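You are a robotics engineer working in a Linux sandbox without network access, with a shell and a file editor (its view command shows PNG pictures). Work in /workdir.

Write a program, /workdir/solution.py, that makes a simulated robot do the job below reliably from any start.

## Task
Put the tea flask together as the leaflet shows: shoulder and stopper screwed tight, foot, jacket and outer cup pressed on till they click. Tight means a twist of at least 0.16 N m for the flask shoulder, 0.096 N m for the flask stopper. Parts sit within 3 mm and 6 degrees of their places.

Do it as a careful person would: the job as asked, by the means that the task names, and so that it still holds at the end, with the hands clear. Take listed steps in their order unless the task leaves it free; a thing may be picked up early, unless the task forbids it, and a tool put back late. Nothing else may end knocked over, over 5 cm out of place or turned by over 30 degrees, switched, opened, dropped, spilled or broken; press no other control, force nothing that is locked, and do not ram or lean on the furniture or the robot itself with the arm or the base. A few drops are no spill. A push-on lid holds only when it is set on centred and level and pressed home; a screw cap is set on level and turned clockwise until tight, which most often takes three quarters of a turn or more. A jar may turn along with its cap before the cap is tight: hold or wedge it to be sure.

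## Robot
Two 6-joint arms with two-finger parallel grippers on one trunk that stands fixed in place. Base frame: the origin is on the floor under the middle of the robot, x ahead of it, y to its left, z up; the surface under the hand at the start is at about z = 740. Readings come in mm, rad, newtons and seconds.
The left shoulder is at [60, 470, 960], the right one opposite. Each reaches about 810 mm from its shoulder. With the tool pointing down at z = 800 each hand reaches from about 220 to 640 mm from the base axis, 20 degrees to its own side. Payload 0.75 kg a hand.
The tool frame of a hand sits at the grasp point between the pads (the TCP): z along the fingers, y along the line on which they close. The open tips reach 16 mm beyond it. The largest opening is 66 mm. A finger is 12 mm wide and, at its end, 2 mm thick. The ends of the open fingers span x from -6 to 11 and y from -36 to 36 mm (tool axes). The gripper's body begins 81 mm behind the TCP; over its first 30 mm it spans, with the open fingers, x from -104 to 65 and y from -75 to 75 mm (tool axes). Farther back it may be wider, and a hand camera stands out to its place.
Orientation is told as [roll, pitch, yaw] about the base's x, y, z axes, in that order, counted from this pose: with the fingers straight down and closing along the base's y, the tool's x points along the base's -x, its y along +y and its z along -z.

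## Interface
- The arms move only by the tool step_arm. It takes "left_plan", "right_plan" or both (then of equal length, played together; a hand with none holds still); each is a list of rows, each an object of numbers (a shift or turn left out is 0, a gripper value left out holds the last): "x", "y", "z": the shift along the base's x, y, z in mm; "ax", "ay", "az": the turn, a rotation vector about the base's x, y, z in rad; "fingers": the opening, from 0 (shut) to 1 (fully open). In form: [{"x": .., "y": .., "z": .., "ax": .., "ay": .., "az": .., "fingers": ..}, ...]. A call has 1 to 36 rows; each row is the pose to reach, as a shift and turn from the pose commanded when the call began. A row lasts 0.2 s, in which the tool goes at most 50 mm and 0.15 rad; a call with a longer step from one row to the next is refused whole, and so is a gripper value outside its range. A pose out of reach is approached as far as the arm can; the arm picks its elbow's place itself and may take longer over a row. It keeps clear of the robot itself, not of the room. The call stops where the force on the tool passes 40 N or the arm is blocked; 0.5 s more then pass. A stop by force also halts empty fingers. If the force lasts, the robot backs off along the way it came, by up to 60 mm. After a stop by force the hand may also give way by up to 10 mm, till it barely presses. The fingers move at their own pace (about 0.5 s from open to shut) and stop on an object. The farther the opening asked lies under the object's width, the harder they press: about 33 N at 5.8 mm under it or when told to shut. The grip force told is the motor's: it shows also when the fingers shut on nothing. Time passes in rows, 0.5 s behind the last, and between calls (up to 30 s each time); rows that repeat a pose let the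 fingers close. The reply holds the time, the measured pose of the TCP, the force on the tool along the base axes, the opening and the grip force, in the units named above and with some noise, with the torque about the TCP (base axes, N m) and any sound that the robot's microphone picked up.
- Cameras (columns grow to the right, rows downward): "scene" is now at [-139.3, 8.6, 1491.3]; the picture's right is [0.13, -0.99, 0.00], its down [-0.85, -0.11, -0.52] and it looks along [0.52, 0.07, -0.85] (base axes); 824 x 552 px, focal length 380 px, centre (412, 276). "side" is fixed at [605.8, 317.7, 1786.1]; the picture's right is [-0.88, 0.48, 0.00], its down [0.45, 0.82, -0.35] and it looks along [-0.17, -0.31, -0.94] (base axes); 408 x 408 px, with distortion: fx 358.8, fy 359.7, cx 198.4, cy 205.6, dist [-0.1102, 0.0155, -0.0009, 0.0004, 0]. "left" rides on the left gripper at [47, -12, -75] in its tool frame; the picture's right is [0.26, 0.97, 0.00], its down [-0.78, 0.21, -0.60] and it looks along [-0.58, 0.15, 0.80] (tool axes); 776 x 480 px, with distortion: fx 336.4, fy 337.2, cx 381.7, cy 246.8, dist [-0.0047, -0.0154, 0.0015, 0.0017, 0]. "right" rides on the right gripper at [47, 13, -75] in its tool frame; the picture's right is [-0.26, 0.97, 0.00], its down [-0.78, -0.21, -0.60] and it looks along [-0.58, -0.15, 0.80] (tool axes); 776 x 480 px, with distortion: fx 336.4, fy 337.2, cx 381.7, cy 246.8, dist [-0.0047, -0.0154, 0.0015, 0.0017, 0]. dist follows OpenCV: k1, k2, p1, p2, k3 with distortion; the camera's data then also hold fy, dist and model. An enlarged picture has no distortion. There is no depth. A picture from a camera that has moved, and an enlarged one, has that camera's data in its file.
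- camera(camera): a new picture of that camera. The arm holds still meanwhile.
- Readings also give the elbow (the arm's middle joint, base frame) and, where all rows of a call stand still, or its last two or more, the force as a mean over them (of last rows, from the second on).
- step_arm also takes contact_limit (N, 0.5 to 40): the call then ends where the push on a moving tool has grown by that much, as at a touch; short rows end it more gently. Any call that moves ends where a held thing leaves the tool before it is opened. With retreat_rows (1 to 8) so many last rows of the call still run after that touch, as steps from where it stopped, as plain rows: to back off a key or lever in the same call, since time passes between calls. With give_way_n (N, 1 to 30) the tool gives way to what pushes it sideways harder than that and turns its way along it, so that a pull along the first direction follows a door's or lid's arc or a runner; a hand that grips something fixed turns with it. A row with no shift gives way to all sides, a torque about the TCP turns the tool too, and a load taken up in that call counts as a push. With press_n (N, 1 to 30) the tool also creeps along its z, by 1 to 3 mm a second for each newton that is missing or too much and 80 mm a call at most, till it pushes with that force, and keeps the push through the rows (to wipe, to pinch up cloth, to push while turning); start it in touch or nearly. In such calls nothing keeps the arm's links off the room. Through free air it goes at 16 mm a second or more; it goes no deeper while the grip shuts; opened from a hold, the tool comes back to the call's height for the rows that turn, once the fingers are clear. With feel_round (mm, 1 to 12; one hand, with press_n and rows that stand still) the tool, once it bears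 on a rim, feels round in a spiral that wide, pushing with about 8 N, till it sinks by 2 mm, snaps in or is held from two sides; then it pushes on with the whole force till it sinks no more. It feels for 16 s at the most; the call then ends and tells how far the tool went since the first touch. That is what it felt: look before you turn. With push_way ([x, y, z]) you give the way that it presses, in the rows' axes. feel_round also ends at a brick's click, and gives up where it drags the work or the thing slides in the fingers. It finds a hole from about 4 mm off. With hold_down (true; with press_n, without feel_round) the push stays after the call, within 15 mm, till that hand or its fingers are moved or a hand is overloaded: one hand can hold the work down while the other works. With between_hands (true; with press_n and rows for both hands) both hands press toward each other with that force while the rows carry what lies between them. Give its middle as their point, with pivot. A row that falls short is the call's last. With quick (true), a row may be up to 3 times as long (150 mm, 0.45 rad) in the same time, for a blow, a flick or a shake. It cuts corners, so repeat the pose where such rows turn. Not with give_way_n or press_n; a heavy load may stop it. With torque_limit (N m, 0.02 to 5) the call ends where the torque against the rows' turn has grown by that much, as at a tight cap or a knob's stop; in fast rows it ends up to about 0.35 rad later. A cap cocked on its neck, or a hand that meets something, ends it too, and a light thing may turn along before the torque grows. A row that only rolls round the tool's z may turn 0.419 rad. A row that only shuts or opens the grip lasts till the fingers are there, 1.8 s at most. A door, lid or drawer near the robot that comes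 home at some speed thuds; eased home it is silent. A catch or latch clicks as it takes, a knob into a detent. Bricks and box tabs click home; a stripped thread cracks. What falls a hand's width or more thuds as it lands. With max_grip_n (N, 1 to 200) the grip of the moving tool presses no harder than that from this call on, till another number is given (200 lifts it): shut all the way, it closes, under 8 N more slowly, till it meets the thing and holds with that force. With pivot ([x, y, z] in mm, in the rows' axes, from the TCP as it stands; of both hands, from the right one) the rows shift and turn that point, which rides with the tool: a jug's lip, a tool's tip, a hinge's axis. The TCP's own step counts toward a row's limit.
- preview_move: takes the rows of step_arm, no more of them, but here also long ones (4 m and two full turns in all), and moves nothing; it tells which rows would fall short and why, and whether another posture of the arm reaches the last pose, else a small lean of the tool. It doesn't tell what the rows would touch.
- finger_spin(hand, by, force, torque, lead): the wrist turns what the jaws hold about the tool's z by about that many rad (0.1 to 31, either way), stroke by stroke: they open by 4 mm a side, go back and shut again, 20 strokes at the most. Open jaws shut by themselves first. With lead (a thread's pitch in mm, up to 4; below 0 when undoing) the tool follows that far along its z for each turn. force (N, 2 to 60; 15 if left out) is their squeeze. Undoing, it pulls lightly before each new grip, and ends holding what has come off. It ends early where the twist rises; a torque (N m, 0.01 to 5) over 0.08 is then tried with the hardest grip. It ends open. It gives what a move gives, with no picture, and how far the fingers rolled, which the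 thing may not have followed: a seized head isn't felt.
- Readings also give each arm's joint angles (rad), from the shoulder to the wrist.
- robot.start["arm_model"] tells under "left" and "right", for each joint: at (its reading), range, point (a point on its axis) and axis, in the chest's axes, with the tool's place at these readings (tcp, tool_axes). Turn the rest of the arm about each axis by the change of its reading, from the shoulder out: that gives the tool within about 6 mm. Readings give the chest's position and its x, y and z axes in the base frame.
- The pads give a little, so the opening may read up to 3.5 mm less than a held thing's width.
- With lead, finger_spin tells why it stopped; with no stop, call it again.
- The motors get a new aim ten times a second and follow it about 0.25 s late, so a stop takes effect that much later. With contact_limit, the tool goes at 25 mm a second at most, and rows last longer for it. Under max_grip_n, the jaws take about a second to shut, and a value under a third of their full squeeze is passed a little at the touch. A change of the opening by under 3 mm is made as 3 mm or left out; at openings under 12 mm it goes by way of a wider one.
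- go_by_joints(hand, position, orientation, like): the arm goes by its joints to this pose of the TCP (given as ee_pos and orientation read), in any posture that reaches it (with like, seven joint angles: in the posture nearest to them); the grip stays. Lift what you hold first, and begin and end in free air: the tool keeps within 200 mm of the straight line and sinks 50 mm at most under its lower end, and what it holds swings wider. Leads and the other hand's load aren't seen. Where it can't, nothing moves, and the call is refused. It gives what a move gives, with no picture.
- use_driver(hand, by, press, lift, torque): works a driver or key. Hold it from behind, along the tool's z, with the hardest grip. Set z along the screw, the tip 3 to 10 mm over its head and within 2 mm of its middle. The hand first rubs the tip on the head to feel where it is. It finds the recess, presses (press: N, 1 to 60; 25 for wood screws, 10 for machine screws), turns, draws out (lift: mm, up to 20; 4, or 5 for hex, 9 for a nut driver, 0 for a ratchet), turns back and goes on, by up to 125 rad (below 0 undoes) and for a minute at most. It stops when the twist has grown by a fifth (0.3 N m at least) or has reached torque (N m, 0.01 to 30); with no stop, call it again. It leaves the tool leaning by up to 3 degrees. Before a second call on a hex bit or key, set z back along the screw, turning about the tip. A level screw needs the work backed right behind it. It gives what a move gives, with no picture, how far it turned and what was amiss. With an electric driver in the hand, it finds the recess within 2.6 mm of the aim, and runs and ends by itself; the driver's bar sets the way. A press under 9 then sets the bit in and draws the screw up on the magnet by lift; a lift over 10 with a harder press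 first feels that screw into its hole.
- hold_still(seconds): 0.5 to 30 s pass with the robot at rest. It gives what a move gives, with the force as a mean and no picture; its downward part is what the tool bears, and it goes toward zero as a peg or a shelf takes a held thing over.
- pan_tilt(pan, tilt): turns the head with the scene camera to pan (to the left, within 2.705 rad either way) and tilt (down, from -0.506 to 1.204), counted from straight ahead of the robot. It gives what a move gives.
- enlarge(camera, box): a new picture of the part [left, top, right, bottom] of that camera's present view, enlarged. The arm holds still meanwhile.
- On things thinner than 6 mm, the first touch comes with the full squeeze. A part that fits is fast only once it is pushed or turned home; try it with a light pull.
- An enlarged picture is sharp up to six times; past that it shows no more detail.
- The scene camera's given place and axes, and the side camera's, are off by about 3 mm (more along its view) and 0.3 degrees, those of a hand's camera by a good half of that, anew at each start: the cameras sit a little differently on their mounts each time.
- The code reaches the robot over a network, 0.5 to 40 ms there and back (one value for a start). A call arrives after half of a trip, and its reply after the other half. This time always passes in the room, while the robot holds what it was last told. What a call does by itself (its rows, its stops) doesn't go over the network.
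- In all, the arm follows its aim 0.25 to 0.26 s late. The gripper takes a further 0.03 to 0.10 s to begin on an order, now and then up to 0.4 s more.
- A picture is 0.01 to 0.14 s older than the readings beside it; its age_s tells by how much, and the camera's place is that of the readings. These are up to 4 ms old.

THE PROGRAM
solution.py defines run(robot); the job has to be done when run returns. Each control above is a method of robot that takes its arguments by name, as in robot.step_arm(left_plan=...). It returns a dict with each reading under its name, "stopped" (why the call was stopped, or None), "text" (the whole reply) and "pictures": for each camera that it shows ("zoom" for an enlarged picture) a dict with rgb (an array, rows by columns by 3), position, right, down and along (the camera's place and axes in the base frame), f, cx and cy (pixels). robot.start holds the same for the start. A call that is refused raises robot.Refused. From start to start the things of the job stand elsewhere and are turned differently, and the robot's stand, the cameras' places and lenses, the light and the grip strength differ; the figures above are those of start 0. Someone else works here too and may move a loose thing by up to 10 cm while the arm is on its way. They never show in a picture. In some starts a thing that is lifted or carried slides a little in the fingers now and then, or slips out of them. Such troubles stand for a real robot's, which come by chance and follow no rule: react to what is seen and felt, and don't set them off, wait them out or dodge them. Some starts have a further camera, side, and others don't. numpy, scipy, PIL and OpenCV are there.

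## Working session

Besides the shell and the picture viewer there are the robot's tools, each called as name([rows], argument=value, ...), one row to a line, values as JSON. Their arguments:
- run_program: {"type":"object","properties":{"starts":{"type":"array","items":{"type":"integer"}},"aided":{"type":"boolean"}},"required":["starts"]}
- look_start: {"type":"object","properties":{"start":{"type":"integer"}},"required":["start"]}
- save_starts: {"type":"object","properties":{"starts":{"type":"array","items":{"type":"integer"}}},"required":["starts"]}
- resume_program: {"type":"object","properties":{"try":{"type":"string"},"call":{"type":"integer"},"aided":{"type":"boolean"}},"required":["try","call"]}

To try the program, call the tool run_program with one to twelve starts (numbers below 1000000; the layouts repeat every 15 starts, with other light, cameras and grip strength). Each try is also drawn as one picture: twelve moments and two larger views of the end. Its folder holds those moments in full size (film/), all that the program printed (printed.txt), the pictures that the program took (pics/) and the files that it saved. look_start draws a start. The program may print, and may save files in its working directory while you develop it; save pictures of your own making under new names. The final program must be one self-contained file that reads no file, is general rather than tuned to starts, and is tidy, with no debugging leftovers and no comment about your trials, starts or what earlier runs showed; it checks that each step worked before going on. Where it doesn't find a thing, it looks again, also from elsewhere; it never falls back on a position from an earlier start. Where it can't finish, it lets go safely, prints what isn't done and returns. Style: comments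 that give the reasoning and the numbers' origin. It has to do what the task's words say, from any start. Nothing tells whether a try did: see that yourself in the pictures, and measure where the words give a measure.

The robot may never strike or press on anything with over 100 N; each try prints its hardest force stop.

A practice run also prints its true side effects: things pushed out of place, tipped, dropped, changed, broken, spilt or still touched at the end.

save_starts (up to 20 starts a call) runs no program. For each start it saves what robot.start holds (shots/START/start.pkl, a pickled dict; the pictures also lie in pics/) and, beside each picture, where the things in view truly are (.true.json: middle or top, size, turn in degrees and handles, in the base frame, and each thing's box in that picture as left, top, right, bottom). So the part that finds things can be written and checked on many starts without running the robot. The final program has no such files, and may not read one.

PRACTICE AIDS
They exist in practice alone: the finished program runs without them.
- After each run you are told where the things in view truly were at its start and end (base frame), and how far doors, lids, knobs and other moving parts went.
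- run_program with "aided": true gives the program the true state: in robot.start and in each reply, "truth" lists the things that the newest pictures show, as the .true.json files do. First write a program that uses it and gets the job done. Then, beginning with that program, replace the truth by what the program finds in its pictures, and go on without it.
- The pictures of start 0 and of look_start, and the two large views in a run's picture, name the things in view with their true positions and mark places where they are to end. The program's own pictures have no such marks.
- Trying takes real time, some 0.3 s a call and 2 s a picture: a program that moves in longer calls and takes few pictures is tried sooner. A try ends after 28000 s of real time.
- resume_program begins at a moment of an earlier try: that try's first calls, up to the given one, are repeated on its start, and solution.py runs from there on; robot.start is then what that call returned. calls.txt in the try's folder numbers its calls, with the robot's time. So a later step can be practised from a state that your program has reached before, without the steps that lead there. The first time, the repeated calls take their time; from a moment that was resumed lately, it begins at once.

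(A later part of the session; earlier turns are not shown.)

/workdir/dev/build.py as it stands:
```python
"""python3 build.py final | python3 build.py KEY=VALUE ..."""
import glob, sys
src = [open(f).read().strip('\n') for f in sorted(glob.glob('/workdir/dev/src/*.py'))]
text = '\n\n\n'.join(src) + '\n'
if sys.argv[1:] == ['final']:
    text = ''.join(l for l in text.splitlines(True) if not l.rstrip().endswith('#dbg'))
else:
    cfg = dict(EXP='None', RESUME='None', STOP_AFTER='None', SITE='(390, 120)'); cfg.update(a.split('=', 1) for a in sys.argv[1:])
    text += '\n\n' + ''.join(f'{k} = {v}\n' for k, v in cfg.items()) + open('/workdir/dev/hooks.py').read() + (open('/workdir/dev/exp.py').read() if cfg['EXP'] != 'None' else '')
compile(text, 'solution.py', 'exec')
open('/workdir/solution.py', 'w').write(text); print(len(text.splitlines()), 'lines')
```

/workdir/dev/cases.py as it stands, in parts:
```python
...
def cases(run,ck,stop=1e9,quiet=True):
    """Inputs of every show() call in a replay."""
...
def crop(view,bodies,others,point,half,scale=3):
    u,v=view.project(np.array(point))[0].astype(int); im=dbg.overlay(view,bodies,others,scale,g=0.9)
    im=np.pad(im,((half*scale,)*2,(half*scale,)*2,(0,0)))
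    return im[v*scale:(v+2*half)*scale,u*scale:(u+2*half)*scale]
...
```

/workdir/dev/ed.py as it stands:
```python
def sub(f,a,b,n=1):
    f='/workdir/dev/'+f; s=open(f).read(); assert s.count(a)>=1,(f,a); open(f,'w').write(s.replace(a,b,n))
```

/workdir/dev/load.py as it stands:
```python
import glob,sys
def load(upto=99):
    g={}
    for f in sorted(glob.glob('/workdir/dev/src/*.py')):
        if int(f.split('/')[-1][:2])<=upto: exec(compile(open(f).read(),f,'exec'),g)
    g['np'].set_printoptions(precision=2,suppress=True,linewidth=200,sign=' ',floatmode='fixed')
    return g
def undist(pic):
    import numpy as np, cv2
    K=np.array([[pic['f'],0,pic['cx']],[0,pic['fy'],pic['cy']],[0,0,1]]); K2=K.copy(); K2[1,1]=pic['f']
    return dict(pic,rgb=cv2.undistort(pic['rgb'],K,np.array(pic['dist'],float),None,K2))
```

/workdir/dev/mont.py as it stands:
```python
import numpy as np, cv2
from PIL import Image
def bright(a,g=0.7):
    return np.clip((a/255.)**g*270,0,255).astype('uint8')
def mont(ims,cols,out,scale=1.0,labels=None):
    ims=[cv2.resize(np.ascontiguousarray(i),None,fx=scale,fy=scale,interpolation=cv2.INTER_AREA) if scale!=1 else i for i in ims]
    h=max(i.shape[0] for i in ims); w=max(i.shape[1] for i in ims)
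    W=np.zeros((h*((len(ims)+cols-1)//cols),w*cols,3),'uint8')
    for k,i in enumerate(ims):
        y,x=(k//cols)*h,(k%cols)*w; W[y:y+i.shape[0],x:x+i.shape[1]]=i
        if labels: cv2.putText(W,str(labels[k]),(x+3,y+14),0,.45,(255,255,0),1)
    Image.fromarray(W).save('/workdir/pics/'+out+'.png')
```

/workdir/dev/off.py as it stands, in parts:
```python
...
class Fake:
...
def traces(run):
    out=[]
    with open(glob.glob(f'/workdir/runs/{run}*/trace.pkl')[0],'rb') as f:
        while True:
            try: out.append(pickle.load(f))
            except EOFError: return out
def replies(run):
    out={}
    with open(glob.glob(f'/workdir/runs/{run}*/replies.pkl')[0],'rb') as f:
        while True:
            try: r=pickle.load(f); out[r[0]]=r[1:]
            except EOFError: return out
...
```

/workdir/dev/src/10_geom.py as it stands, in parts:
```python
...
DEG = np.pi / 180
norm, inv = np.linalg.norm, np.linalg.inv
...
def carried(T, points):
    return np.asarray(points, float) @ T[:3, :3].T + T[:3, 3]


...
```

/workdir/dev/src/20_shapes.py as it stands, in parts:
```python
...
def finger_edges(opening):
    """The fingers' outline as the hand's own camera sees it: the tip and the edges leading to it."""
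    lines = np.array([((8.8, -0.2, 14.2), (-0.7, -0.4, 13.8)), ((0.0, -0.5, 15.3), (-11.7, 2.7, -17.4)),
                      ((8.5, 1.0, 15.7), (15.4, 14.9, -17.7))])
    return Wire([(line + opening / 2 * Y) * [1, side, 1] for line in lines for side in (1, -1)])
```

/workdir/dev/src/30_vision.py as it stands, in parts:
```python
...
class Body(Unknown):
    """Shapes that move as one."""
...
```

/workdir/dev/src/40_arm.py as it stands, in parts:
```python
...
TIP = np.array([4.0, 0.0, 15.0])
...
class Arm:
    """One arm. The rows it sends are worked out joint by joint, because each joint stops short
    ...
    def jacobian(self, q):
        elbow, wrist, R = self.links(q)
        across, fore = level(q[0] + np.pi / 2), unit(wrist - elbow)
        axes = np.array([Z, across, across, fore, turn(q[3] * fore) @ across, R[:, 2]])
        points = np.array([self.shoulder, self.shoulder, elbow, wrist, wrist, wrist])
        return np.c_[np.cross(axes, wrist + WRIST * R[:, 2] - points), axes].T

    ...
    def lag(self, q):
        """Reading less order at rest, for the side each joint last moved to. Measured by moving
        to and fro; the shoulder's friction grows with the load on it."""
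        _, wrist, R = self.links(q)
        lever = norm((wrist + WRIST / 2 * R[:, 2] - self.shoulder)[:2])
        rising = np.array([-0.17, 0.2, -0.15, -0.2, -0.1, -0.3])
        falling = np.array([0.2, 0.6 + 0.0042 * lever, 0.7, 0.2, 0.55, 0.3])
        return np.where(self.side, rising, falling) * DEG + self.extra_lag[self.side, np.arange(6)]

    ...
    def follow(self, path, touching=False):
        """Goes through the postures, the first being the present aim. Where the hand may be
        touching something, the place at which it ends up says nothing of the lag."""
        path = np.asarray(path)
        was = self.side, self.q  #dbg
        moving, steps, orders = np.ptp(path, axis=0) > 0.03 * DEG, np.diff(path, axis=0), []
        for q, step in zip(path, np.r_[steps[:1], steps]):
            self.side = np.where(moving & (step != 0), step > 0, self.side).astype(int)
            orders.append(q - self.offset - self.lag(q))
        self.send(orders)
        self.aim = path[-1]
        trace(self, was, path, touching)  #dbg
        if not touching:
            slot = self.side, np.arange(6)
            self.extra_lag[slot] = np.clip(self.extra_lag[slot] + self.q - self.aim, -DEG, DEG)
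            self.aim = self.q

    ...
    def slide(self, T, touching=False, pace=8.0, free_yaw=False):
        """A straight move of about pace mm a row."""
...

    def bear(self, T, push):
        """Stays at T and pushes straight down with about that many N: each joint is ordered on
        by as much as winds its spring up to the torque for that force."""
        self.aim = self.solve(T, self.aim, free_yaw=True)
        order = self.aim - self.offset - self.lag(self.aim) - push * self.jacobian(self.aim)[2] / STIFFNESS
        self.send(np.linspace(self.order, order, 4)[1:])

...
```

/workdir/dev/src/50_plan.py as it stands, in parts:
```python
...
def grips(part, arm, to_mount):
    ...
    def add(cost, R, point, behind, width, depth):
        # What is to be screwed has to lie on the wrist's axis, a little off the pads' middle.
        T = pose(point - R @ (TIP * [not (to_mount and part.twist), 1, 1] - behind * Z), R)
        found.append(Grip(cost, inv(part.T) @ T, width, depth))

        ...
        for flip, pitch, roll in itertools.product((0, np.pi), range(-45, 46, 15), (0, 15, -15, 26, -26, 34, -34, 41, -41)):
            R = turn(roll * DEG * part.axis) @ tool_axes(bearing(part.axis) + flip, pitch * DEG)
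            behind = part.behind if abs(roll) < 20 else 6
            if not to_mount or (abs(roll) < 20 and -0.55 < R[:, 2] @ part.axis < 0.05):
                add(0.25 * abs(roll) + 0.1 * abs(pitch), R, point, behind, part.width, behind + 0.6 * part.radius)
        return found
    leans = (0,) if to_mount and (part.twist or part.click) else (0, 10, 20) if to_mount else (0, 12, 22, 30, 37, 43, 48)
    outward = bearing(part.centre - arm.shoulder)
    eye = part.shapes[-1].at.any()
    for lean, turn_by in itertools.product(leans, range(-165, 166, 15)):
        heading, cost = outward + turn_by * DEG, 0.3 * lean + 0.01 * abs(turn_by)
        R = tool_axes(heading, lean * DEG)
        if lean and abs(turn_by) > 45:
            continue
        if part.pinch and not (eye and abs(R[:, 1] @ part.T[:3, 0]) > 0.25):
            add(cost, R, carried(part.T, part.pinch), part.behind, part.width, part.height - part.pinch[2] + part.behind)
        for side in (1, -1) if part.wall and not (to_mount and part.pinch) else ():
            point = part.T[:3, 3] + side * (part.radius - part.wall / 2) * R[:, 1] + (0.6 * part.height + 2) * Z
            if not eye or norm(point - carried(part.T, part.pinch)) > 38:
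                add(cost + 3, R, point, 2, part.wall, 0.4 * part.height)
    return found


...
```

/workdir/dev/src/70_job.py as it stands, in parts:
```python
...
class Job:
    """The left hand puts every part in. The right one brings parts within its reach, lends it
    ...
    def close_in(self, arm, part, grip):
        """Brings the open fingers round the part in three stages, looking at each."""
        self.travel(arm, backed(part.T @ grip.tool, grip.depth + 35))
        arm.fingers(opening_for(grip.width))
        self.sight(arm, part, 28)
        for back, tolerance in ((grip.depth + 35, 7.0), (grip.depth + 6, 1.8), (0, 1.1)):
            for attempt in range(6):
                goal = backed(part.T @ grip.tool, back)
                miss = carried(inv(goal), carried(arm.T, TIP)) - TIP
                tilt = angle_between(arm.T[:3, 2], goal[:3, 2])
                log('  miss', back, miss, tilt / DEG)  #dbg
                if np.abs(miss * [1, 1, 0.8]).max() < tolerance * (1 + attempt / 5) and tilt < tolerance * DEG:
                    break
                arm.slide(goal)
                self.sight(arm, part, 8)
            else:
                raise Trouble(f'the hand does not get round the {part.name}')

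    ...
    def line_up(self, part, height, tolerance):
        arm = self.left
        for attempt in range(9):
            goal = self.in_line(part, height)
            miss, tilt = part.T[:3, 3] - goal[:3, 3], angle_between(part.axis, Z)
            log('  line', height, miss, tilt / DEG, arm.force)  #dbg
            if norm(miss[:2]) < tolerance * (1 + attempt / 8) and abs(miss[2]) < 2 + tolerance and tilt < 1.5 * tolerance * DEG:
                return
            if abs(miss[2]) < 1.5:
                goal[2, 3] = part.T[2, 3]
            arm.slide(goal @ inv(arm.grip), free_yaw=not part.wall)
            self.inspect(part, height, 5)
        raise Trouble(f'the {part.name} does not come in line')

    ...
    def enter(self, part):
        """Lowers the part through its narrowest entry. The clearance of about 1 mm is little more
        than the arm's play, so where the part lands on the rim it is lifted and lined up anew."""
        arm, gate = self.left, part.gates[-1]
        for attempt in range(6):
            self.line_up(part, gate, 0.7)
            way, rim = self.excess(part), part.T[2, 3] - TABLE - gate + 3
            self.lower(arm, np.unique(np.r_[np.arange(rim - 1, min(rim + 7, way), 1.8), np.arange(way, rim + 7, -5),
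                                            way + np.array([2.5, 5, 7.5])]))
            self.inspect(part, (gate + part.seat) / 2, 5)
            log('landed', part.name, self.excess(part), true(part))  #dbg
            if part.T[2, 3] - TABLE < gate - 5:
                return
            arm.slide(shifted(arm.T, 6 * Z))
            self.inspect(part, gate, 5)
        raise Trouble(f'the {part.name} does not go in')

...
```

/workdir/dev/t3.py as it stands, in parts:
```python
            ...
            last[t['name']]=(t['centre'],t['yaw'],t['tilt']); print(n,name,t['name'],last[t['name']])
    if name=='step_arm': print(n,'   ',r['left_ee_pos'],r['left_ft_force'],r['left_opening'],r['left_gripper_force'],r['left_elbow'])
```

```bash
cd /workdir/dev && grep -E "line|lower|landed|held|gripped|miss 0" ../runs/019_start0/printed.txt | cut -c1-110 | head -60; cat > t4.py <<'E'
from cases import *
from mont import mont
C=cases('019',('016','gasket'))
ims=[]
for n in (525,532):
    tag,views,bodies,others=C[n]
    ims+=[crop(v,bodies[:2],bodies[2:],bodies[1].centre-4*Z,80,4) for v in views]
mont(ims,2,'a',0.85)
E
python3 t4.py
```

```text
418   miss 0 [ 0.13 -0.23 -9.43] 0.19
420   miss 0 [ 2.40 -3.59  4.11] 0.95
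422   miss 0 [-5.66  8.59 -8.30] 2.38
424   miss 0 [ 2.34 -2.88 -0.63] 0.86
426   miss 0 [ 2.10 -1.60  0.33] 0.80
428   miss 0 [0.26 0.29 1.77] 0.18
429 gripped gasket 5.60 5.30
431 held gasket [-0.44  0.61  0.78] [ 0.28 -2.77 -0.01] 0.99 5.60 TRUE [392.0, -17.0, 781.0] size [45.0, 45.0,
434 held gasket [ 0.01 -0.36  0.58] [-0.90  0.05 -0.00] 0.98 5.60 TRUE [393.0, 123.0, 964.0] size [45.0, 45.0,
438   line 218 [-1.95 14.08  1.67] 2.32 [ 1.00 -1.37  2.78]
441   line 218 [-1.87  1.11 -4.61] 0.83 [-6.41  7.74 -2.62]
441   line 203 [-1.87  1.11 10.39] 0.83 [-6.41  7.74 -2.62]
444   line 203 [-0.79  0.01 -3.06] 0.53 [ 2.21 -2.67  3.17]
447   line 203 [ 0.09 -1.45  4.69] 0.94 [-0.01  0.73 -3.86]
450   line 203 [0.05 1.28 0.73] 0.46 [-6.21  6.31 -1.77]
453   line 203 [ 0.69 -0.80  1.95] 0.55 [ 7.73 -8.00  1.20]
456   line 203 [ 0.31 -0.63  0.39] 0.35 [ 0.78 -0.31  2.24]
457   lower 2.39 [ 0.21 -0.10 -1.20] [ 2.11 -2.08  4.42]
458   lower 4.19 [ 0.79 -1.01  0.32] [ 5.26 -5.00 11.26]
461 landed gasket 19.60 TRUE [397.0, 108.0, 944.0] size [45.0, 45.0, 10.0] tilt 1 yaw -58.0 z [939.0, 949.0]
464   line 203 [ 0.53 -0.76  2.93] 0.74 [ 0.61 -0.49 -3.20]
467   line 203 [ 0.80 -1.19  1.73] 0.57 [0.73 0.35 2.06]
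470   line 203 [-1.05  0.43 -3.01] 0.73 [-1.75  1.18  0.93]
473   line 203 [ 0.02 -0.18  1.33] 0.65 [ 6.31 -6.51  0.49]
474   lower 3.33 [ 0.66 -0.99  0.49] [ 1.22 -0.87  3.00]
475   lower 5.13 [ 0.12 -0.63  0.58] [ 1.38 -1.11  2.41]
476   lower 6.93 [ 0.44 -0.97  2.11] [ 1.83 -1.88  4.90]
477   lower 8.73 [ 1.18 -1.73  3.51] [ 4.98 -4.66 11.93]
480 landed gasket 19.41 TRUE [397.0, 108.0, 944.0] size [45.0, 45.0, 10.0] tilt 0 yaw -58.0 z [939.0, 949.0]
483   line 203 [ 0.16 -0.39  0.42] 0.90 [ 1.27 -1.04 -2.98]
484   lower 2.42 [ 0.25 -0.77 -0.25] [ 1.24 -1.14  2.60]
485   lower 4.22 [ 0.32 -1.03  0.75] [ 1.27 -1.14  2.63]
486   lower 6.02 [ 0.81 -1.35  1.87] [ 4.25 -4.86 10.08]
489 landed gasket 19.42 TRUE [397.0, 108.0, 944.0] size [45.0, 45.0, 10.0] tilt 0 yaw -58.0 z [939.0, 949.0]
492   line 203 [ 0.80 -1.67  1.31] 1.05 [-0.59  0.37 -4.35]
495   line 203 [0.61 0.97 1.94] 0.31 [-7.23  7.31 -2.31]
498   line 203 [ 0.62 -0.32  0.09] 0.18 [-6.47  7.80 -2.25]
499   lower 2.09 [ 0.19 -0.88  0.82] [ 1.58 -1.23  2.81]
500   lower 3.89 [ 0.04 -1.34  0.45] [ 3.39 -3.78  7.43]
503 landed gasket 19.51 TRUE [397.0, 108.0, 944.0] size [45.0, 45.0, 10.0] tilt 1 yaw -58.0 z [939.0, 950.0]
506   line 203 [-0.26 -1.87  1.28] 0.54 [ 0.30 -0.05 -3.96]
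509   line 203 [ 0.19 -0.71  2.31] 0.49 [-0.16 -0.06 -3.62]
510   lower 4.31 [-0.12 -0.28 -0.99] [ 1.30 -1.74  2.83]
511   lower 6.11 [ 0.82 -0.15  0.31] [ 1.67 -2.66  4.25]
512   lower 7.91 [1.24 0.24 2.13] [ 1.74 -2.61  6.01]
513   lower 9.71 [ 1.64 -0.38  3.66] [ 4.35 -4.57 11.99]
516 landed gasket 19.24 TRUE [398.0, 109.0, 944.0] size [45.0, 45.0, 10.0] tilt 1 yaw -58.0 z [938.0, 949.0]
519   line 203 [ 1.30 -1.64  2.43] 1.16 [ 0.57 -0.42 -3.28]
522   line 203 [ 0.19  1.23 -0.01] 0.51 [ 1.07 -0.99  2.01]
525   line 203 [-0.20 -0.61 -0.24] 0.05 [ 4.13 -5.19 -0.32]
526   lower 1.76 [ 0.87 -0.89  0.97] [ 0.51 -0.52  2.28]
527   lower 3.56 [ 0.65 -0.97  0.59] [ 1.02 -1.28  3.01]
528   lower 5.36 [ 0.89 -1.12  1.97] [ 1.92 -2.38  5.19]
529   lower 7.16 [ 1.51 -2.04  3.52] [ 4.75 -5.72 13.11]
532 landed gasket 19.44 TRUE [397.0, 109.0, 944.0] size [45.0, 45.0, 10.0] tilt 1 yaw -58.0 z [939.0, 950.0]
  File "<frozen runpy>", line 203, in _run_module_as_main
  File "<frozen runpy>", line 88, in _run_code
  File "solution.py", line 1477, in run
  File "solution.py", line 1455, in mount
the gasket does not go in
```

View /workdir/pics/a.png

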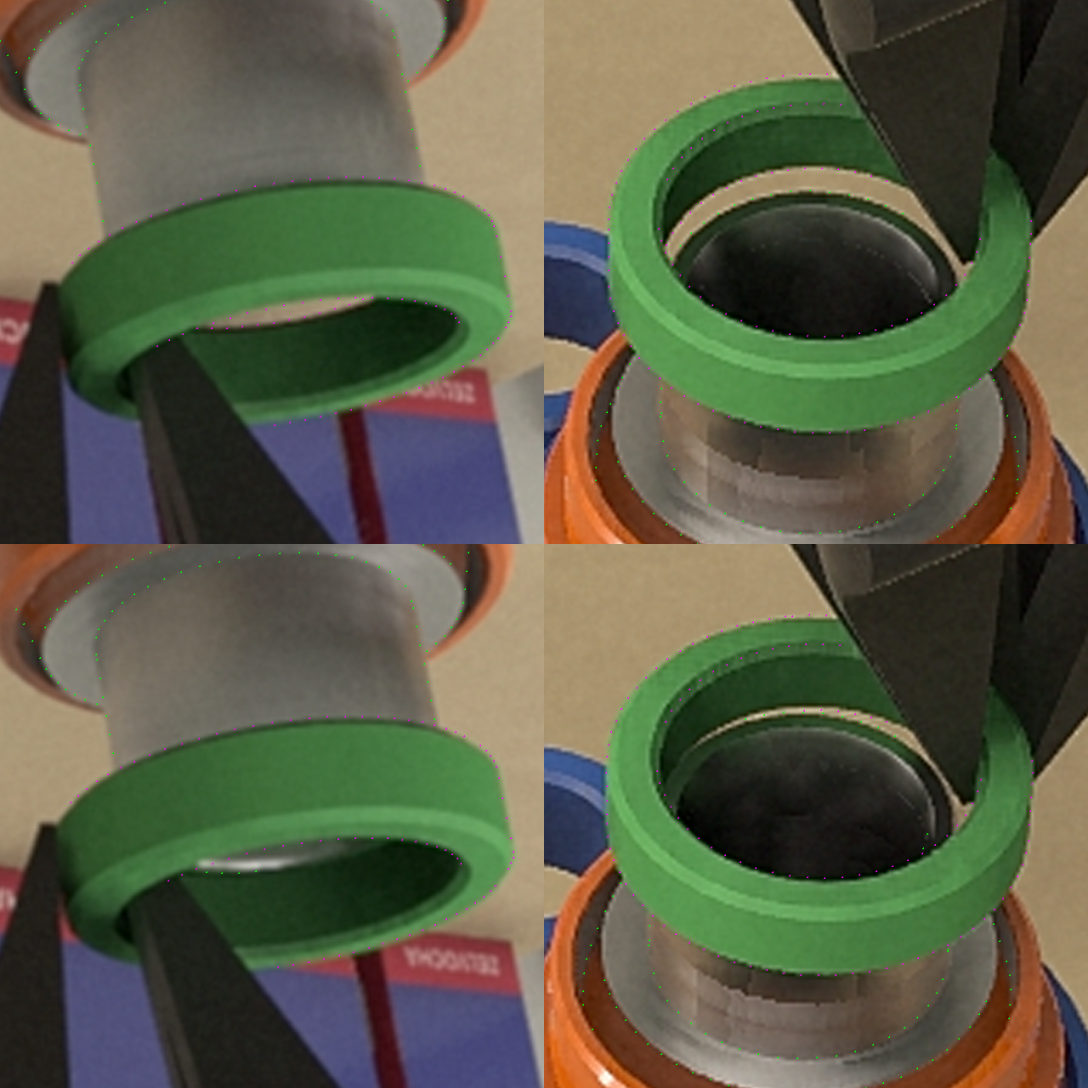

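```bash
cd /workdir/dev && cat > t5.py <<'E'
from off import *
np.set_printoptions(precision=2, suppress=True, linewidth=250, floatmode='fixed',sign=' ')
for t in traces('019')[:32]:
    if t['arm']=='left': print(t['call'],'T' if t['touching'] else ' ',t['n'],''.join('v^'[s] for s in t['side']),'want',((t['aim']-t['q0'])/DEG)[[0,1,2,4]],'err',((t['q']-t['aim'])/DEG)[[0,1,2,4]],'lag',(t['lag']/DEG)[[0,1,2,4]])
E
python3 t5.py
```

```text
412   44 v^^vvv want [-17.08  28.94 -25.43  -3.21] err [ 0.15  0.13 -0.18  0.53] lag [ 0.03  0.07  0.32  0.19]
415   5 ^v^vv^ want [ 0.32 -1.16  7.06 -9.51] err [-0.04  0.47 -0.70  0.51] lag [-0.29  3.09 -0.38  0.70]
417   2 vv^vv^ want [-0.09 -0.42  0.75 -1.20] err [ 0.08  0.02  0.10 -0.12] lag [ 0.11  3.11 -0.28  0.59]
419   3 v^^^vv want [-0.06  0.93  0.04 -1.04] err [ 0.03  0.38  0.08  0.35] lag [ 0.14  0.45 -0.20  0.94]
421   2 vvv^v^ want [-0.04 -0.21 -0.43 -0.31] err [-0.04 -0.56 -0.54 -1.08] lag [ 0.10  2.55  0.80 -0.14]
423   3 ^^^v^^ want [ 0.05  0.42  0.81  1.15] err [-0.00 -0.20  0.30  0.50] lag [-0.29  0.25  0.09 -0.07]
425   2 ^^vvv^ want [ 0.03  0.21 -0.31 -0.73] err [-0.05  0.10 -0.07  0.68] lag [-0.34  0.36  0.73  0.54]
427   2 ^v^vv^ want [-0.01 -0.15  0.22 -0.84] err [ 0.09  0.13  0.06 -0.28] lag [-0.25  2.68  0.15  0.26]
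430   6 ^vvv^^ want [-0.00 -3.70 -0.66  4.35] err [ 0.07  0.57 -0.33  0.24] lag [-0.18  3.25  0.40  0.17]
433   43 ^^^vvv want [  9.64 -25.73  11.46  16.17] err [ 0.04 -0.39  0.01 -0.12] lag [-0.15 -0.04  0.16  0.14]
439   3 v^vv^v want [-0.79  4.62 -7.19  4.87] err [ 0.02  0.12  0.59 -0.33] lag [ 0.12  0.08  0.99 -0.16]
442   3 ^^^vv^ want [ 0.25  0.05  1.86 -2.64] err [-0.17  0.23  0.18 -0.10] lag [-0.31  0.31  0.33  0.04]
445   2 vvv^vv want [-0.06 -0.33 -0.04 -0.06] err [-0.02 -0.35 -0.29  0.06] lag [ 0.10  2.62  0.70  0.10]
448   2 ^^vv^^ want [ 0.18  0.64 -0.14  0.40] err [ 0.20 -0.05 -0.06  0.34] lag [-0.12  0.26  0.65  0.18]
451   2 vv^^vv want [-0.12 -0.19  0.30 -0.56] err [-0.01  0.07 -0.39  0.08] lag [ 0.09  2.69 -0.05  0.18]
454   2 v^^^^v want [-0.08  0.25 -0.02  0.29] err [ 0.09 -0.15  0.19 -0.34] lag [ 0.18  0.11  0.13 -0.16]
457 T 2 v^^^vv want [-0.00  0.06  0.36 -0.42] err [-0.03  0.05  0.16 -0.24] lag [ 0.15  0.16  0.29 -0.06]
458 T 2 v^^^vv want [ 0.03 -0.00  0.11 -0.07] err [-0.02  0.03 -0.11 -0.24] lag [ 0.15  0.14  0.02 -0.06]
462   2 vvv^^v want [ 0.00 -0.15 -0.91  1.05] err [-0.01  0.06 -0.14  0.36] lag [ 0.17  2.75  0.51  0.20]
465   2 v^v^^v want [-0.14  0.42 -0.10  0.33] err [-0.05 -0.33  0.14 -0.48] lag [ 0.12 -0.23  0.64 -0.27]
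468   2 ^^^v^^ want [ 0.17  0.11  0.16  0.17] err [-0.13  0.24  0.23 -0.00] lag [-0.25  0.02  0.36 -0.28]
471   2 vv^^vv want [-0.12 -0.37  0.02 -0.25] err [ 0.03 -0.22  0.02 -0.03] lag [ 0.15  2.53  0.38  0.15]
474 T 2 v^^^vv want [-0.00  0.08  0.50 -0.58] err [-0.07  0.02 -0.12 -0.19] lag [ 0.07  0.04  0.26 -0.04]
475 T 2 v^^^vv want [ 0.07  0.02  0.39 -0.13] err [-0.09 -0.04 -0.03 -0.11] lag [ 0.05 -0.02  0.35  0.03]
476 T 2 v^^^vv want [ 0.09  0.09  0.30 -0.20] err [-0.09 -0.12 -0.19 -0.06] lag [ 0.06 -0.10  0.19  0.09]
477 T 2 v^^^vv want [ 0.09  0.17  0.45 -0.25] err [-0.07 -0.09 -0.51  0.01] lag [ 0.07 -0.07 -0.13  0.16]
481   2 vvv^^v want [ 0.00 -0.15 -0.90  1.05] err [-0.01 -0.10  0.51  0.06] lag [ 0.14  2.43  1.15 -0.22]
484 T 2 v^^^vv want [-0.00  0.06  0.36 -0.42] err [-0.03  0.04 -0.01 -0.20] lag [ 0.11  0.06  0.37 -0.05]
485 T 2 v^^^vv want [ 0.03  0.01  0.28 -0.12] err [-0.06  0.04 -0.21 -0.03] lag [ 0.08  0.06  0.17  0.11]
486 T 2 v^^^vv want [ 0.06  0.01  0.47 -0.28] err [-0.04 -0.06 -0.24 -0.15] lag [ 0.10 -0.04  0.14 -0.01]
```

```bash
cd /workdir/dev && cat > t5.py <<'E'
from off import *
np.set_printoptions(precision=2, suppress=True, linewidth=250, floatmode='fixed',sign=' ')
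arm=Arm(Fake(),'left')
runs=[[t for t in traces(r) if not t['touching']] for r in ('011','012','014','016','018','019')]
for gain in (0,.15,.3,.5,1):
    E=[];S=[];W=[];SIDE=[];Q=[]
    for T in runs:
        ex={a:np.zeros((2,6)) for a in ('left','right')}
        for t in T:
            arm.side=t['side']; base=arm.lag(t['aim']); slot=t['side'],np.arange(6)
            e=t['lag']-base-ex[t['arm']][slot]; ex[t['arm']][slot]+=gain*e
            if t['n']<=5:
                J=arm.jacobian(t['aim']); E.append(e/DEG); S.append(J[:3]@e); W.append((t['aim']-t['q0'])/DEG); SIDE.append(t['side']); Q.append(t['aim'])
    E,S,W,SIDE,Q=map(np.array,(E,S,W,SIDE,Q)); print(gain,len(E),'rms joint',np.sqrt((E**2).mean(0)),'rms xyz',np.sqrt((S**2).mean(0)))
    if gain==0:
        for j in (0,1,2,3,4,5):
            for s in (0,1):
                print(' J',j+1,'v^'[s],[ (f'{E[m,j].mean():.2f}±{E[m,j].std():.2f}',int(m.sum())) for lo,hi in ((0,.15),(.15,.4),(.4,1),(1,99)) for m in [(SIDE[:,j]==s)&(abs(W[:,j])>=lo)&(abs(W[:,j])<hi)] if m.any()])
        print(np.corrcoef(E[:,[1,2,4]].T))
E
python3 t5.py
```

```text
0 116 rms joint [ 0.09  0.20  0.32  0.28  0.33  0.31] rms xyz [ 1.06  0.82  1.42]
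 J 1 v [('-0.08±0.05', 34), ('-0.04±0.09', 14), ('-0.06±0.08', 6), ('-0.13±0.08', 2)]
 J 1 ^ [('0.02±0.09', 35), ('-0.03±0.08', 19), ('-0.04±0.10', 5), ('0.12±0.00', 1)]
 J 2 v [('-0.24±0.17', 12), ('-0.03±0.18', 13), ('-0.02±0.12', 4), ('-0.00±0.12', 11)]
 J 2 ^ [('0.01±0.19', 10), ('-0.06±0.17', 11), ('-0.07±0.24', 13), ('-0.03±0.18', 42)]
 J 3 v [('-0.02±0.24', 17), ('0.16±0.15', 14), ('0.36±0.26', 12), ('0.18±0.23', 16)]
 J 3 ^ [('0.38±0.27', 11), ('0.20±0.19', 11), ('0.21±0.33', 14), ('0.12±0.22', 21)]
 J 4 v [('0.02±0.46', 18), ('-0.17±0.22', 17), ('-0.02±0.21', 16), ('-0.15±0.23', 10)]
 J 4 ^ [('0.08±0.14', 21), ('0.16±0.22', 20), ('0.03±0.15', 6), ('-0.02±0.12', 8)]
 J 5 v [('-0.27±0.20', 7), ('-0.38±0.16', 9), ('-0.26±0.17', 7), ('-0.18±0.32', 47)]
 J 5 ^ [('0.16±0.26', 5), ('-0.17±0.16', 10), ('-0.03±0.26', 8), ('-0.05±0.29', 23)]
 J 6 v [('-0.06±0.15', 19), ('-0.04±0.18', 14), ('0.02±0.19', 17), ('0.13±0.12', 7)]
 J 6 ^ [('0.23±0.44', 18), ('0.31±0.20', 17), ('0.17±0.19', 16), ('0.35±0.22', 8)]
[[ 1.00 -0.62  0.21]
 [-0.62  1.00 -0.54]
 [ 0.21 -0.54  1.00]]
0.15 116 rms joint [ 0.08  0.16  0.26  0.29  0.29  0.28] rms xyz [ 0.83  0.75  1.23]
0.3 116 rms joint [ 0.08  0.15  0.23  0.31  0.29  0.29] rms xyz [ 0.78  0.79  1.18]
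0.5 116 rms joint [ 0.08  0.15  0.23  0.33  0.29  0.31] rms xyz [ 0.77  0.85  1.21]
1 116 rms joint [ 0.09  0.18  0.25  0.40  0.33  0.37] rms xyz [ 0.90  1.05  1.61]
```

```bash
cd /workdir/dev && cat > t4.py <<'E'
from cases import *
from mont import mont
jobs=[]; init=Job.__init__
Job.__init__=lambda s,r:(jobs.append(s),init(s,r))[1]
C=cases('019',('016','gasket'),532)
arm=jobs[0].left; print('tip in part',carried(inv(arm.grip),[4,0,16]), 'tool z',inv(arm.grip)[:3,2])
ims=[]
tag,views,bodies,others=C[532]
f=Body([finger_edges(arm.opening)],arm.T)
ims+=[crop(v,[f],[],carried(arm.T,TIP),50,6) for v in views]
tag,views,bodies,others=C[434]; v=views[0]; v.hand=None
f=Body([finger_edges(arm.opening)],v.T@inv(jobs[0].eyes.mounts['left']))
ims+=[crop(v,[f]+bodies,[],carried(f.T,TIP),100,3)]
mont(ims,3,'a',0.7)
E
python3 t4.py
```

```text
END 533 step_arm vs step_arm
tip in part [ 19.76   2.43   0.60] tool z [ 0.02  0.04 -1.00]
```

View /workdir/pics/a.png

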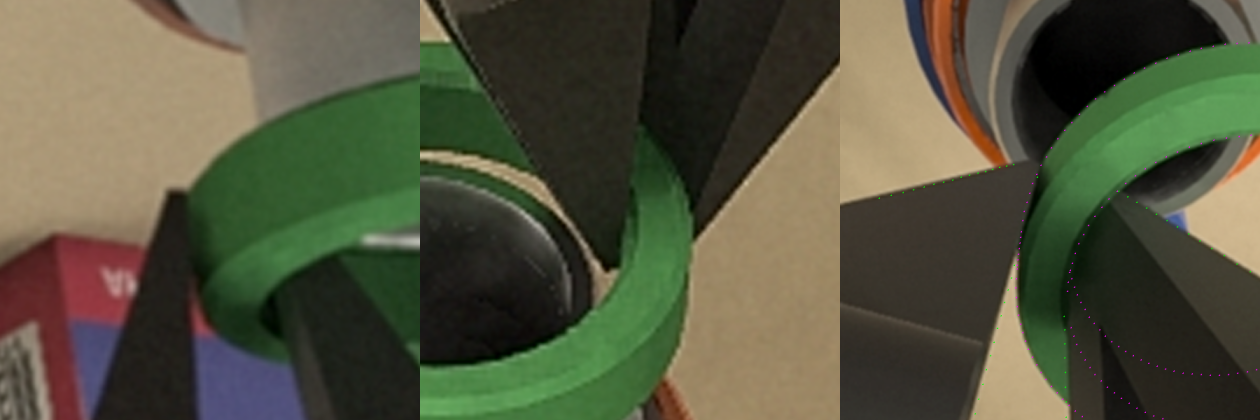

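```bash
cd /workdir/dev && python3 - <<'E'
from ed import sub
sub('src/40_arm.py',"rising = np.array([-0.17, 0.2, -0.15, -0.2, -0.1, -0.3])","rising = np.array([-0.17, 0.17, 0.05, -0.1, -0.13, -0.05])")
sub('src/40_arm.py',"falling = np.array([0.2, 0.6 + 0.0042 * lever, 0.7, 0.2, 0.55, 0.3])","falling = np.array([0.13, 0.55 + 0.0042 * lever, 0.85, 0.13, 0.33, 0.3])")
sub('src/40_arm.py',"self.extra_lag[slot] + self.q - self.aim, -DEG, DEG)","self.extra_lag[slot] + 0.3 * (self.q - self.aim), -DEG, DEG)")
sub('src/40_arm.py','''    def bear(self, T, push):''','''    def home_in(self, T, point, tolerances, free_yaw=False):
        """A move ends about 1 mm off, by chance. This one is made again till the readings put
        that point of the tool within the tolerances, along the base axes, of its place."""
        for _ in range(5):
            self.slide(T, free_yaw=free_yaw)
            if norm((carried(self.T, point) - carried(T, point)) / tolerances) < 1:
                break

    def bear(self, T, push):''')
sub('src/70_job.py',"""                arm.slide(goal)
                self.sight""","""                arm.home_in(goal, TIP, tolerance)
                self.sight""")
sub('src/70_job.py',"""            arm.slide(goal @ inv(arm.grip), free_yaw=not part.wall)""","""            arm.home_in(goal @ inv(arm.grip), arm.grip[:3, 3], tolerance + 1.5 * Z, free_yaw=not part.wall)""")
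sub('src/70_job.py',"self.line_up(part, gate, 0.7)","self.line_up(part, gate, 0.8)")
sub('src/50_plan.py',"(0.6 * part.height + 2) * Z","(part.height - depth + 2) * Z")
sub('src/50_plan.py',"add(cost + 3, R, point, 2, part.wall, 0.4 * part.height)","add(cost + 3, R, point, 2, part.wall, depth)")
sub('src/50_plan.py',"""    eye = part.shapes[-1].at.any()
""","""    # Inside a ring, a fingertip is in the way of what the ring goes over: it dips in only a little.
    eye, depth = part.shapes[-1].at.any(), 2.5 if to_mount else 5.0
""")
E
python3 build.py STOP_AFTER="'outer cup'" RESUME="'/workdir/runs/016_start0/ck_gasket.pkl'"
```

```text
1557 lines
```

resume_program(try="016_start0", call=408, aided=true)

```text
start 0: the program crashed; ended at 1334 s after 355 calls; force stops 0; side effects: tf stopper is still touched; picture: runs/020_start0/film.png
truly, at the start (base frame, mm): flask boot middle [537.0, 70.0, 746.0], turned 22.0 degrees; liner cushion middle [631.0, 151.0, 752.0], turned -52.0 degrees; steel liner middle [375.0, 269.0, 764.0], turned -146.0 degrees; carry loop middle [457.0, -291.0, 748.0], turned 63.0 degrees; neck gasket middle [393.0, -18.0, 745.0], turned 147.0 degrees; tea strainer middle [522.0, -10.0, 767.0], turned -5.0 degrees; inner cup middle [449.0, -174.0, 764.0], turned 50.0 degrees; flask foot middle [537.0, 203.0, 755.0], turned -169.0 degrees; flask jacket middle [277.0, 268.0, 772.0], turned 101.0 degrees; flask shoulder middle [291.0, -50.0, 767.0], turned 9.0 degrees; flask stopper middle [609.0, -89.0, 753.0], turned -34.0 degrees; outer cup middle [377.0, 471.0, 766.0], turned -74.0 degrees; liner block middle [610.0, 290.0, 752.0], turned -90.0 degrees
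truly, at the end (base frame, mm): flask boot middle [388.0, 117.0, 749.0], turned 20.0 degrees; steel liner middle [383.0, 109.0, 857.0], turned 66.0 degrees; carry loop middle [391.0, 119.0, 893.0], turned 53.0 degrees; neck gasket middle [381.0, 104.0, 934.0], turned -84.0 degrees; tea strainer middle [381.0, 104.0, 924.0], turned 56.0 degrees; inner cup middle [449.0, -174.0, 764.0], turned 50.0 degrees; flask foot middle [388.0, 116.0, 762.0], turned -106.0 degrees; flask jacket middle [384.0, 111.0, 841.0], turned 137.0 degrees; flask shoulder middle [376.0, 101.0, 956.0], turned -166.0 degrees; flask stopper middle [375.0, 102.0, 993.0], turned 121.0 degrees; outer cup middle [377.0, 471.0, 766.0], turned -74.0 degrees; liner block middle [610.0, 290.0, 752.0], turned -90.0 degrees
.17 -0.35] [ 0.21  0.15 -0.00] cam [ 0.31  0.19 -0.14] [ 0.12  0.34 -0.04] [  0.56 181.00   0.86  71.00   0.49 156.00   0.69  45.00]
738   line 223 [0.87 1.61 0.33] 0.14 [ 7.07 -7.24  1.66]
742 inspect stopper flask [-0.07 -0.44] host [-0.24 -0.95] loose [ 0.06 -0.07 -0.00] [0.35 0.13 0.00] cam [ 0.17 -0.37  0.28] [ 0.13  0.29 -0.09] [  0.56 176.00   0.89  69.00   0.51 153.00   0.68  44.00]
742   line 223 [0.73 1.99 0.38] 0.30 [ 7.32 -7.83  2.40]
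745 inspect stopper flask [ 0.78 -1.68] host [-0.29 -0.58] loose [ 0.98 -0.24  0.72] [0.59 0.16 0.00] cam [ 0.31 -0.65  0.09] [ 0.31  0.32 -0.17] [  0.53 176.00   0.89  70.00   0.51 151.00   0.72  39.00]
745   line 223 [0.44 1.30 1.21] 0.73 [-4.37  6.95 -2.52]
749 inspect stopper flask [-0.03 -1.00] host [-0.75 -0.88] loose [ 0.17 -0.18 -0.88] [ 0.22  0.02 -0.00] cam [ 0.52  0.12 -0.09] [ 0.16  0.40 -0.06] [  0.55 182.00   0.89  71.00   0.57 147.00   0.71  44.00]
749   line 223 [1.01 2.35 0.52] 0.38 [ 6.60 -6.92  1.70]
753 inspect stopper flask [-0.15 -1.75] host [-0.08 -0.84] loose [ 1.53  0.20 -1.25] [ 0.14 -0.04  0.00] cam [ 0.91 -0.06  0.10] [-0.13  0.51 -0.17] [  0.54 182.00   0.91  72.00   0.62 136.00   0.73  38.00]
753   line 223 [ 1.77  2.77 -0.74] 0.20 [ 6.87 -7.13  1.50]
756 inspect stopper flask [-1.03 -1.84] host [-0.46 -0.51] loose [ 1.48  0.37 -2.09] [ 0.06  0.17 -0.00] cam [ 0.58  0.69 -0.33] [-0.35  0.35 -0.02] [  0.63 182.00   0.84  74.00   0.62 136.00   0.67  39.00]
756   line 223 [ 2.91  3.39 -2.49] 0.09 [-5.18  7.48 -3.15]
763 inspect stopper flask [-1.51 -2.50] host [-0.40 -0.41] loose [ 2.53  1.50 -4.12] [ 0.73 -0.34  0.00] cam [ 0.38  0.42 -3.00] [-0.35  0.03 -0.00] [  0.60 185.00   0.76  73.00   0.60 136.00   0.65  39.00]
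Traceback (most recent call last):
  File "solution.py", line 1486, in run
    job.mount(part)
    ~~~~~~~~~^^^^^^
  File "solution.py", line 1464, in mount
    self.put_in(part, grip)
    ~~~~~~~~~~~^^^^^^^^^^^^
  File "solution.py", line 1444, in put_in
    self.enter(part)
    ~~~~~~~~~~^^^^^^
  File "solution.py", line 1420, in enter
    self.line_up(part, gate, 0.8)
    ~~~~~~~~~~~~^^^^^^^^^^^^^^^^^
  File "solution.py", line 1364, in line_up
    raise Trouble(f'the {part.name} does not come in line')
<run_path>.Trouble: the stopper does not come in line
```

```bash
cd /workdir/dev && grep -vE "sight|  miss|inspect|  lower|  line" ../runs/020_start0/printed.txt | cut -c1-420 | head -50
```

```text
408 ==== checkpoint gasket sim None real 1 cpu 0
432 gripped gasket 5.00 5.30
434 held gasket [-1.53  1.37 -0.00] [ 1.38 -0.59  0.00] 0.99 5.00 TRUE [391.0, -17.0, 784.0] size [45.0, 45.0, 10.0] tilt 1 yaw 147.0 z [779.0, 790.0]
437 held gasket [ 0.00 -0.22  0.49] [-0.60  0.16  0.00] 0.98 5.00 TRUE [388.0, 119.0, 959.0] size [45.0, 45.0, 10.0] tilt 1 yaw -75.0 z [953.0, 964.0]
458 landed gasket 15.17 TRUE [397.0, 110.0, 940.0] size [45.0, 45.0, 10.0] tilt 8 yaw -75.0 z [931.0, 949.0]
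462 seated gasket [ 2.87  1.87 15.30] 6.80 TRUE [396.0, 111.0, 940.0] size [45.0, 45.0, 10.0] tilt 7 yaw -75.0 z [932.0, 949.0]
462 ==== checkpoint strainer sim 693.3 real 127 cpu 18
474 gripped strainer 31.40 32.80
476 held strainer [ 1.14 -0.74 -2.22] [-0.95 -2.02 -0.00] 0.89 31.00 TRUE [522.0, -11.0, 807.0] size [33.0, 33.0, 54.0] tilt 0 yaw -3.0 z [780.0, 834.0]
479 held strainer [ 0.28 -0.18 -2.03] [ 0.35 -1.32  0.01] 0.95 30.70 TRUE [391.0, 105.0, 985.0] size [33.0, 33.0, 54.0] tilt 1 yaw 78.0 z [958.0, 1012.0]
509 landed strainer 1.41 TRUE [395.0, 112.0, 922.0] size [33.0, 33.0, 54.0] tilt 0 yaw 78.0 z [895.0, 949.0]
513 seated strainer [ 3.99  1.83 -0.53] 0.98 TRUE [395.0, 112.0, 922.0] size [33.0, 33.0, 54.0] tilt 0 yaw 77.0 z [895.0, 949.0]
513 ==== checkpoint shoulder sim 784.1 real 264 cpu 37
531 gripped shoulder 39.90 41
533 held shoulder [0.08 0.11 0.16] [-0.17  0.12  0.00] 0.79 39.90 TRUE [291.0, -50.0, 805.0] size [60.0, 60.0, 54.0] tilt 0 yaw 9.0 z [778.0, 832.0]
536 held shoulder [-0.11 -0.11 -2.52] [-0.53  1.05 -0.02] 0.74 39.90 TRUE [381.0, 122.0, 977.0] size [60.0, 60.0, 54.0] tilt 3 yaw 124.0 z [949.0, 1006.0]
559 landed shoulder 12.45 TRUE [396.0, 110.0, 945.0] size [60.0, 60.0, 54.0] tilt 2 yaw 124.0 z [917.0, 973.0]
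572 landed shoulder 11.14 TRUE [396.0, 110.0, 944.0] size [60.0, 60.0, 54.0] tilt 2 yaw 124.0 z [916.0, 972.0]
593 landed shoulder 9.59 TRUE [396.0, 111.0, 942.0] size [60.0, 60.0, 54.0] tilt 2 yaw 124.0 z [914.0, 971.0]
596 set on shoulder 9.42 1.61 TRUE [396.0, 111.0, 942.0] size [60.0, 60.0, 54.0] tilt 2 yaw 124.0 z [914.0, 970.0]
604 holding 57.80 [-3.39 -4.34  3.56]
605   !! finger_spin ['fingers rolled: 5.219', 'strokes: 5'] None
605 spun [ -0.53   0.12  -2.52   0.57   2.40 266.93] [ 2.00 -1.62  1.49] [0.05 0.03 0.02] 65.70
606 TRUE [396.0, 110.0, 939.0] size [60.0, 60.0, 54.0] tilt 0 yaw -165.0 z [912.0, 966.0] TRUE [396.0, 110.0, 839.0] size [65.0, 65.0, 158.0] tilt 0 yaw 141.0 z [760.0, 918.0]
607   !! finger_spin ['fingers rolled: 0.0', 'strokes: 0', 'stopped: the grip shut on nothing'] the grip shut on nothing
607 spun [  0.16  -0.13  -0.13   0.05  -0.04 -31.12] [ 2.91 -2.98  2.54] [0.08 0.09 0.00] 0.00
608 TRUE [397.0, 110.0, 939.0] size [60.0, 60.0, 54.0] tilt 0 yaw -165.0 z [912.0, 966.0] TRUE [397.0, 110.0, 839.0] size [65.0, 65.0, 158.0] tilt 0 yaw 141.0 z [760.0, 918.0]
616 seated shoulder [2.40 1.81 6.34] 0.48 TRUE [397.0, 110.0, 939.0] size [60.0, 60.0, 54.0] tilt 0 yaw -165.0 z [912.0, 966.0]
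616 ==== checkpoint stopper sim 1035.8 real 1054 cpu 91
616 ferry stopper right lean 37.00 [604.68 -83.75 753.00] -> [250.00  20.00 740.00]
632 gripped stopper 37.00 38.60
634 held stopper [ 0.56 -0.43  0.92] [-0.42  0.31  0.00] 0.88 37.00 TRUE [610.0, -90.0, 793.0] size [39.0, 39.0, 26.0] tilt 0 yaw -33.0 z [780.0, 806.0]
647 locate stopper [ 1.14 -1.01] 0.99
660 gripped stopper 37.00 38.60
662 held stopper [-0.59 -0.06  0.36] [-1.04  3.51  0.01] 0.91 37.00 TRUE [257.0, 19.0, 792.0] size [39.0, 39.0, 26.0] tilt 0 yaw 45.0 z [779.0, 805.0]
665 held stopper [-0.06 -0.24  0.26] [-0.47 -0.62 -0.00] 0.92 37.00 TRUE [387.0, 119.0, 991.0] size [39.0, 39.0, 26.0] tilt 4 yaw 121.0 z [976.0, 1006.0]
687 landed stopper 11.88 TRUE [395.0, 112.0, 976.0] size [39.0, 39.0, 26.0] tilt 0 yaw 121.0 z [963.0, 989.0]
709 landed stopper 8.34 TRUE [389.0, 117.0, 976.0] size [39.0, 39.0, 26.0] tilt 0 yaw 121.0 z [963.0, 989.0]
724 landed stopper 9.15 TRUE [386.0, 118.0, 976.0] size [39.0, 39.0, 26.0] tilt 1 yaw 121.0 z [962.0, 989.0]
Traceback (most recent call last):
  File "solution.py", line 1486, in run
    job.mount(part)
    ~~~~~~~~~^^^^^^
  File "solution.py", line 1464, in mount
    self.put_in(part, grip)
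    ~~~~~~~~~~~^^^^^^^^^^^^
```

```bash
cd /workdir/dev && grep -E "^(45[0-9]|55[0-9]|56[0-9]|57[0-2]|58[5-9]|59[0-3]) +(lower|line)" ../runs/020_start0/printed.txt | cut -c1-100; python3 - <<'E'
from off import *
R=replies('020')
print(R[605][2]['text'][:900])
for n in (603,604,605,607): print(n,R[n][0],R[n][2].get('left_ee_pos'),R[n][2].get('left_joint angles'))
E
cat > t4.py <<'E'
from cases import *
from mont import mont
import sys
C=cases('020',('016','gasket'),616)
pickle.dump({k:v for k,v in C.items() if k in (513,533,536,596,616) or 536<k<560},open('/tmp/c20.pkl','wb')) if 0 else None
print([k for k in C if k>510])
ims=[]
for n in (513,540,616):
    tag,views,bodies,others=C[n]
    ims+=[crop(v,bodies[:2],bodies[2:],bodies[0].T[:3,3]*[1,1,0]+[0,0,945],150,2) for v in views]
mont(ims[0::2]+ims[1::2],3,'a',0.8)
E
python3 t4.py
```

```text
450   line 203 [ 0.52  0.57 -0.15] 0.14 [-6.67  7.75 -2.74]
451   lower 1.85 [ 0.13 -0.05 -1.94] [ 2.12 -1.78  2.95]
452   lower 3.65 [ 0.49 -0.02 -2.11] [ 3.11 -3.15  4.11]
453   lower 5.45 [-0.01 -0.10 -1.81] [ 3.06 -2.93  4.61]
454   lower 7.25 [ 0.06  0.13 -1.51] [ 2.90 -3.32  4.50]
455   lower 9.05 [ 0.36 -0.48 -0.49] [ 4.23 -3.95  7.43]
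552   line 181 [-0.12 -0.38  0.94] 0.22 [ 6.55 -7.70  1.54]
553   lower 2.94 [-0.33  0.43  0.84] [-0.68 -0.09  2.31]
554   lower 4.74 [-0.05  0.24  1.93] [ 1.57 -2.00  4.89]
555   lower 6.54 [ 0.23 -0.15  2.71] [ 1.12 -1.75  5.34]
556   lower 8.34 [ 0.71 -0.63  4.08] [ 2.13 -2.68  8.29]
562   line 181 [ 0.17 -1.57  1.88] 0.64 [-0.30 -0.01 -4.27]
566   line 181 [-0.20  0.38  1.22] 0.17 [-6.41  7.06 -3.08]
567   lower 3.22 [ 0.71 -0.92  2.42] [ 1.12 -1.22  2.83]
568   lower 5.02 [ 0.28 -0.78  1.51] [ 1.17 -0.96  2.60]
569   lower 6.82 [ 0.27 -0.76  1.33] [ 2.54 -2.52  7.18]
586   line 181 [ 0.63  0.34 -1.33] 0.16 [ 7.82 -7.59  1.16]
587   lower 0.67 [0.00 0.00 0.67] [ 7.96 -7.87  1.33]
588   lower 2.47 [-0.07  0.07 -0.36] [ 1.86 -1.46  2.61]
589   lower 4.27 [ 0.15 -0.23  1.16] [ 2.02 -1.98  4.61]
590   lower 6.07 [ 0.34 -0.14  1.07] [ 2.48 -2.63  8.12]
t: 1004.2
left_ee_pos: [392.2, 106.0, 982.3]
left_orientation: [0.004, 0.03, 2.398]
left_ft_force: [2.0, -0.9, 2.2]
left_mean force: [2.0, -1.62, 1.49]
left_moment: [0.05, 0.03, 0.02]
left_opening: 65.7
left_gripper_force: 0.0
left_joint angles: [0.831, 0.464, 0.0, 1.173, 0.0, 1.475, -3.056]
left_elbow: [186.1, 330.9, 1202.1]
right_ee_pos: [400.8, 102.4, 846.0]
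right_orientation: [-0.127, -1.395, 1.162]
right_ft_force: [-2.2, -3.5, 3.9]
right_mean force: [-2.35, -4.36, 3.75]
right_moment: [-0.09, -0.05, -0.02]
right_opening: 57.8
right_gripper_force: 33.2
right_joint angles: [1.033, 0.883, 0.0, 1.529, 0.002, -0.665, -0.024]
right_elbow: [197.8, -238.0, 1104.2]
chest position: [-0.1, 0.0, 959.8]
chest axes: [[1.0, 0.0, 0.0], [0.0, 1.0, 0.0], [0.0, 0.0, 1.0]]
head pan, tilt: [0.229, 0.85]
fingers rolled: 5.219
strokes: 5
603 enlarge None None
604 step_arm [393.0, 108.9, 970.3] [0.82, 0.461, 0.0, 1.216, 0.012, 1.433, 1.602]
605 finger_spin [392.2, 106.0, 982.3] [0.831, 0.464, 0.0, 1.173, 0.0, 1.475, -3.056]
607 finger_spin [393.7, 106.6, 984.1] [0.827, 0.461, 0.0, 1.171, 0.0, 1.473, -2.512]
END 617 step_arm vs step_arm
[513, 519, 521, 523, 527, 530, 533, 536, 540, 543, 546, 549, 552, 559, 562, 566, 572, 575, 580, 586, 593, 596, 599, 601, 603, 616]
```

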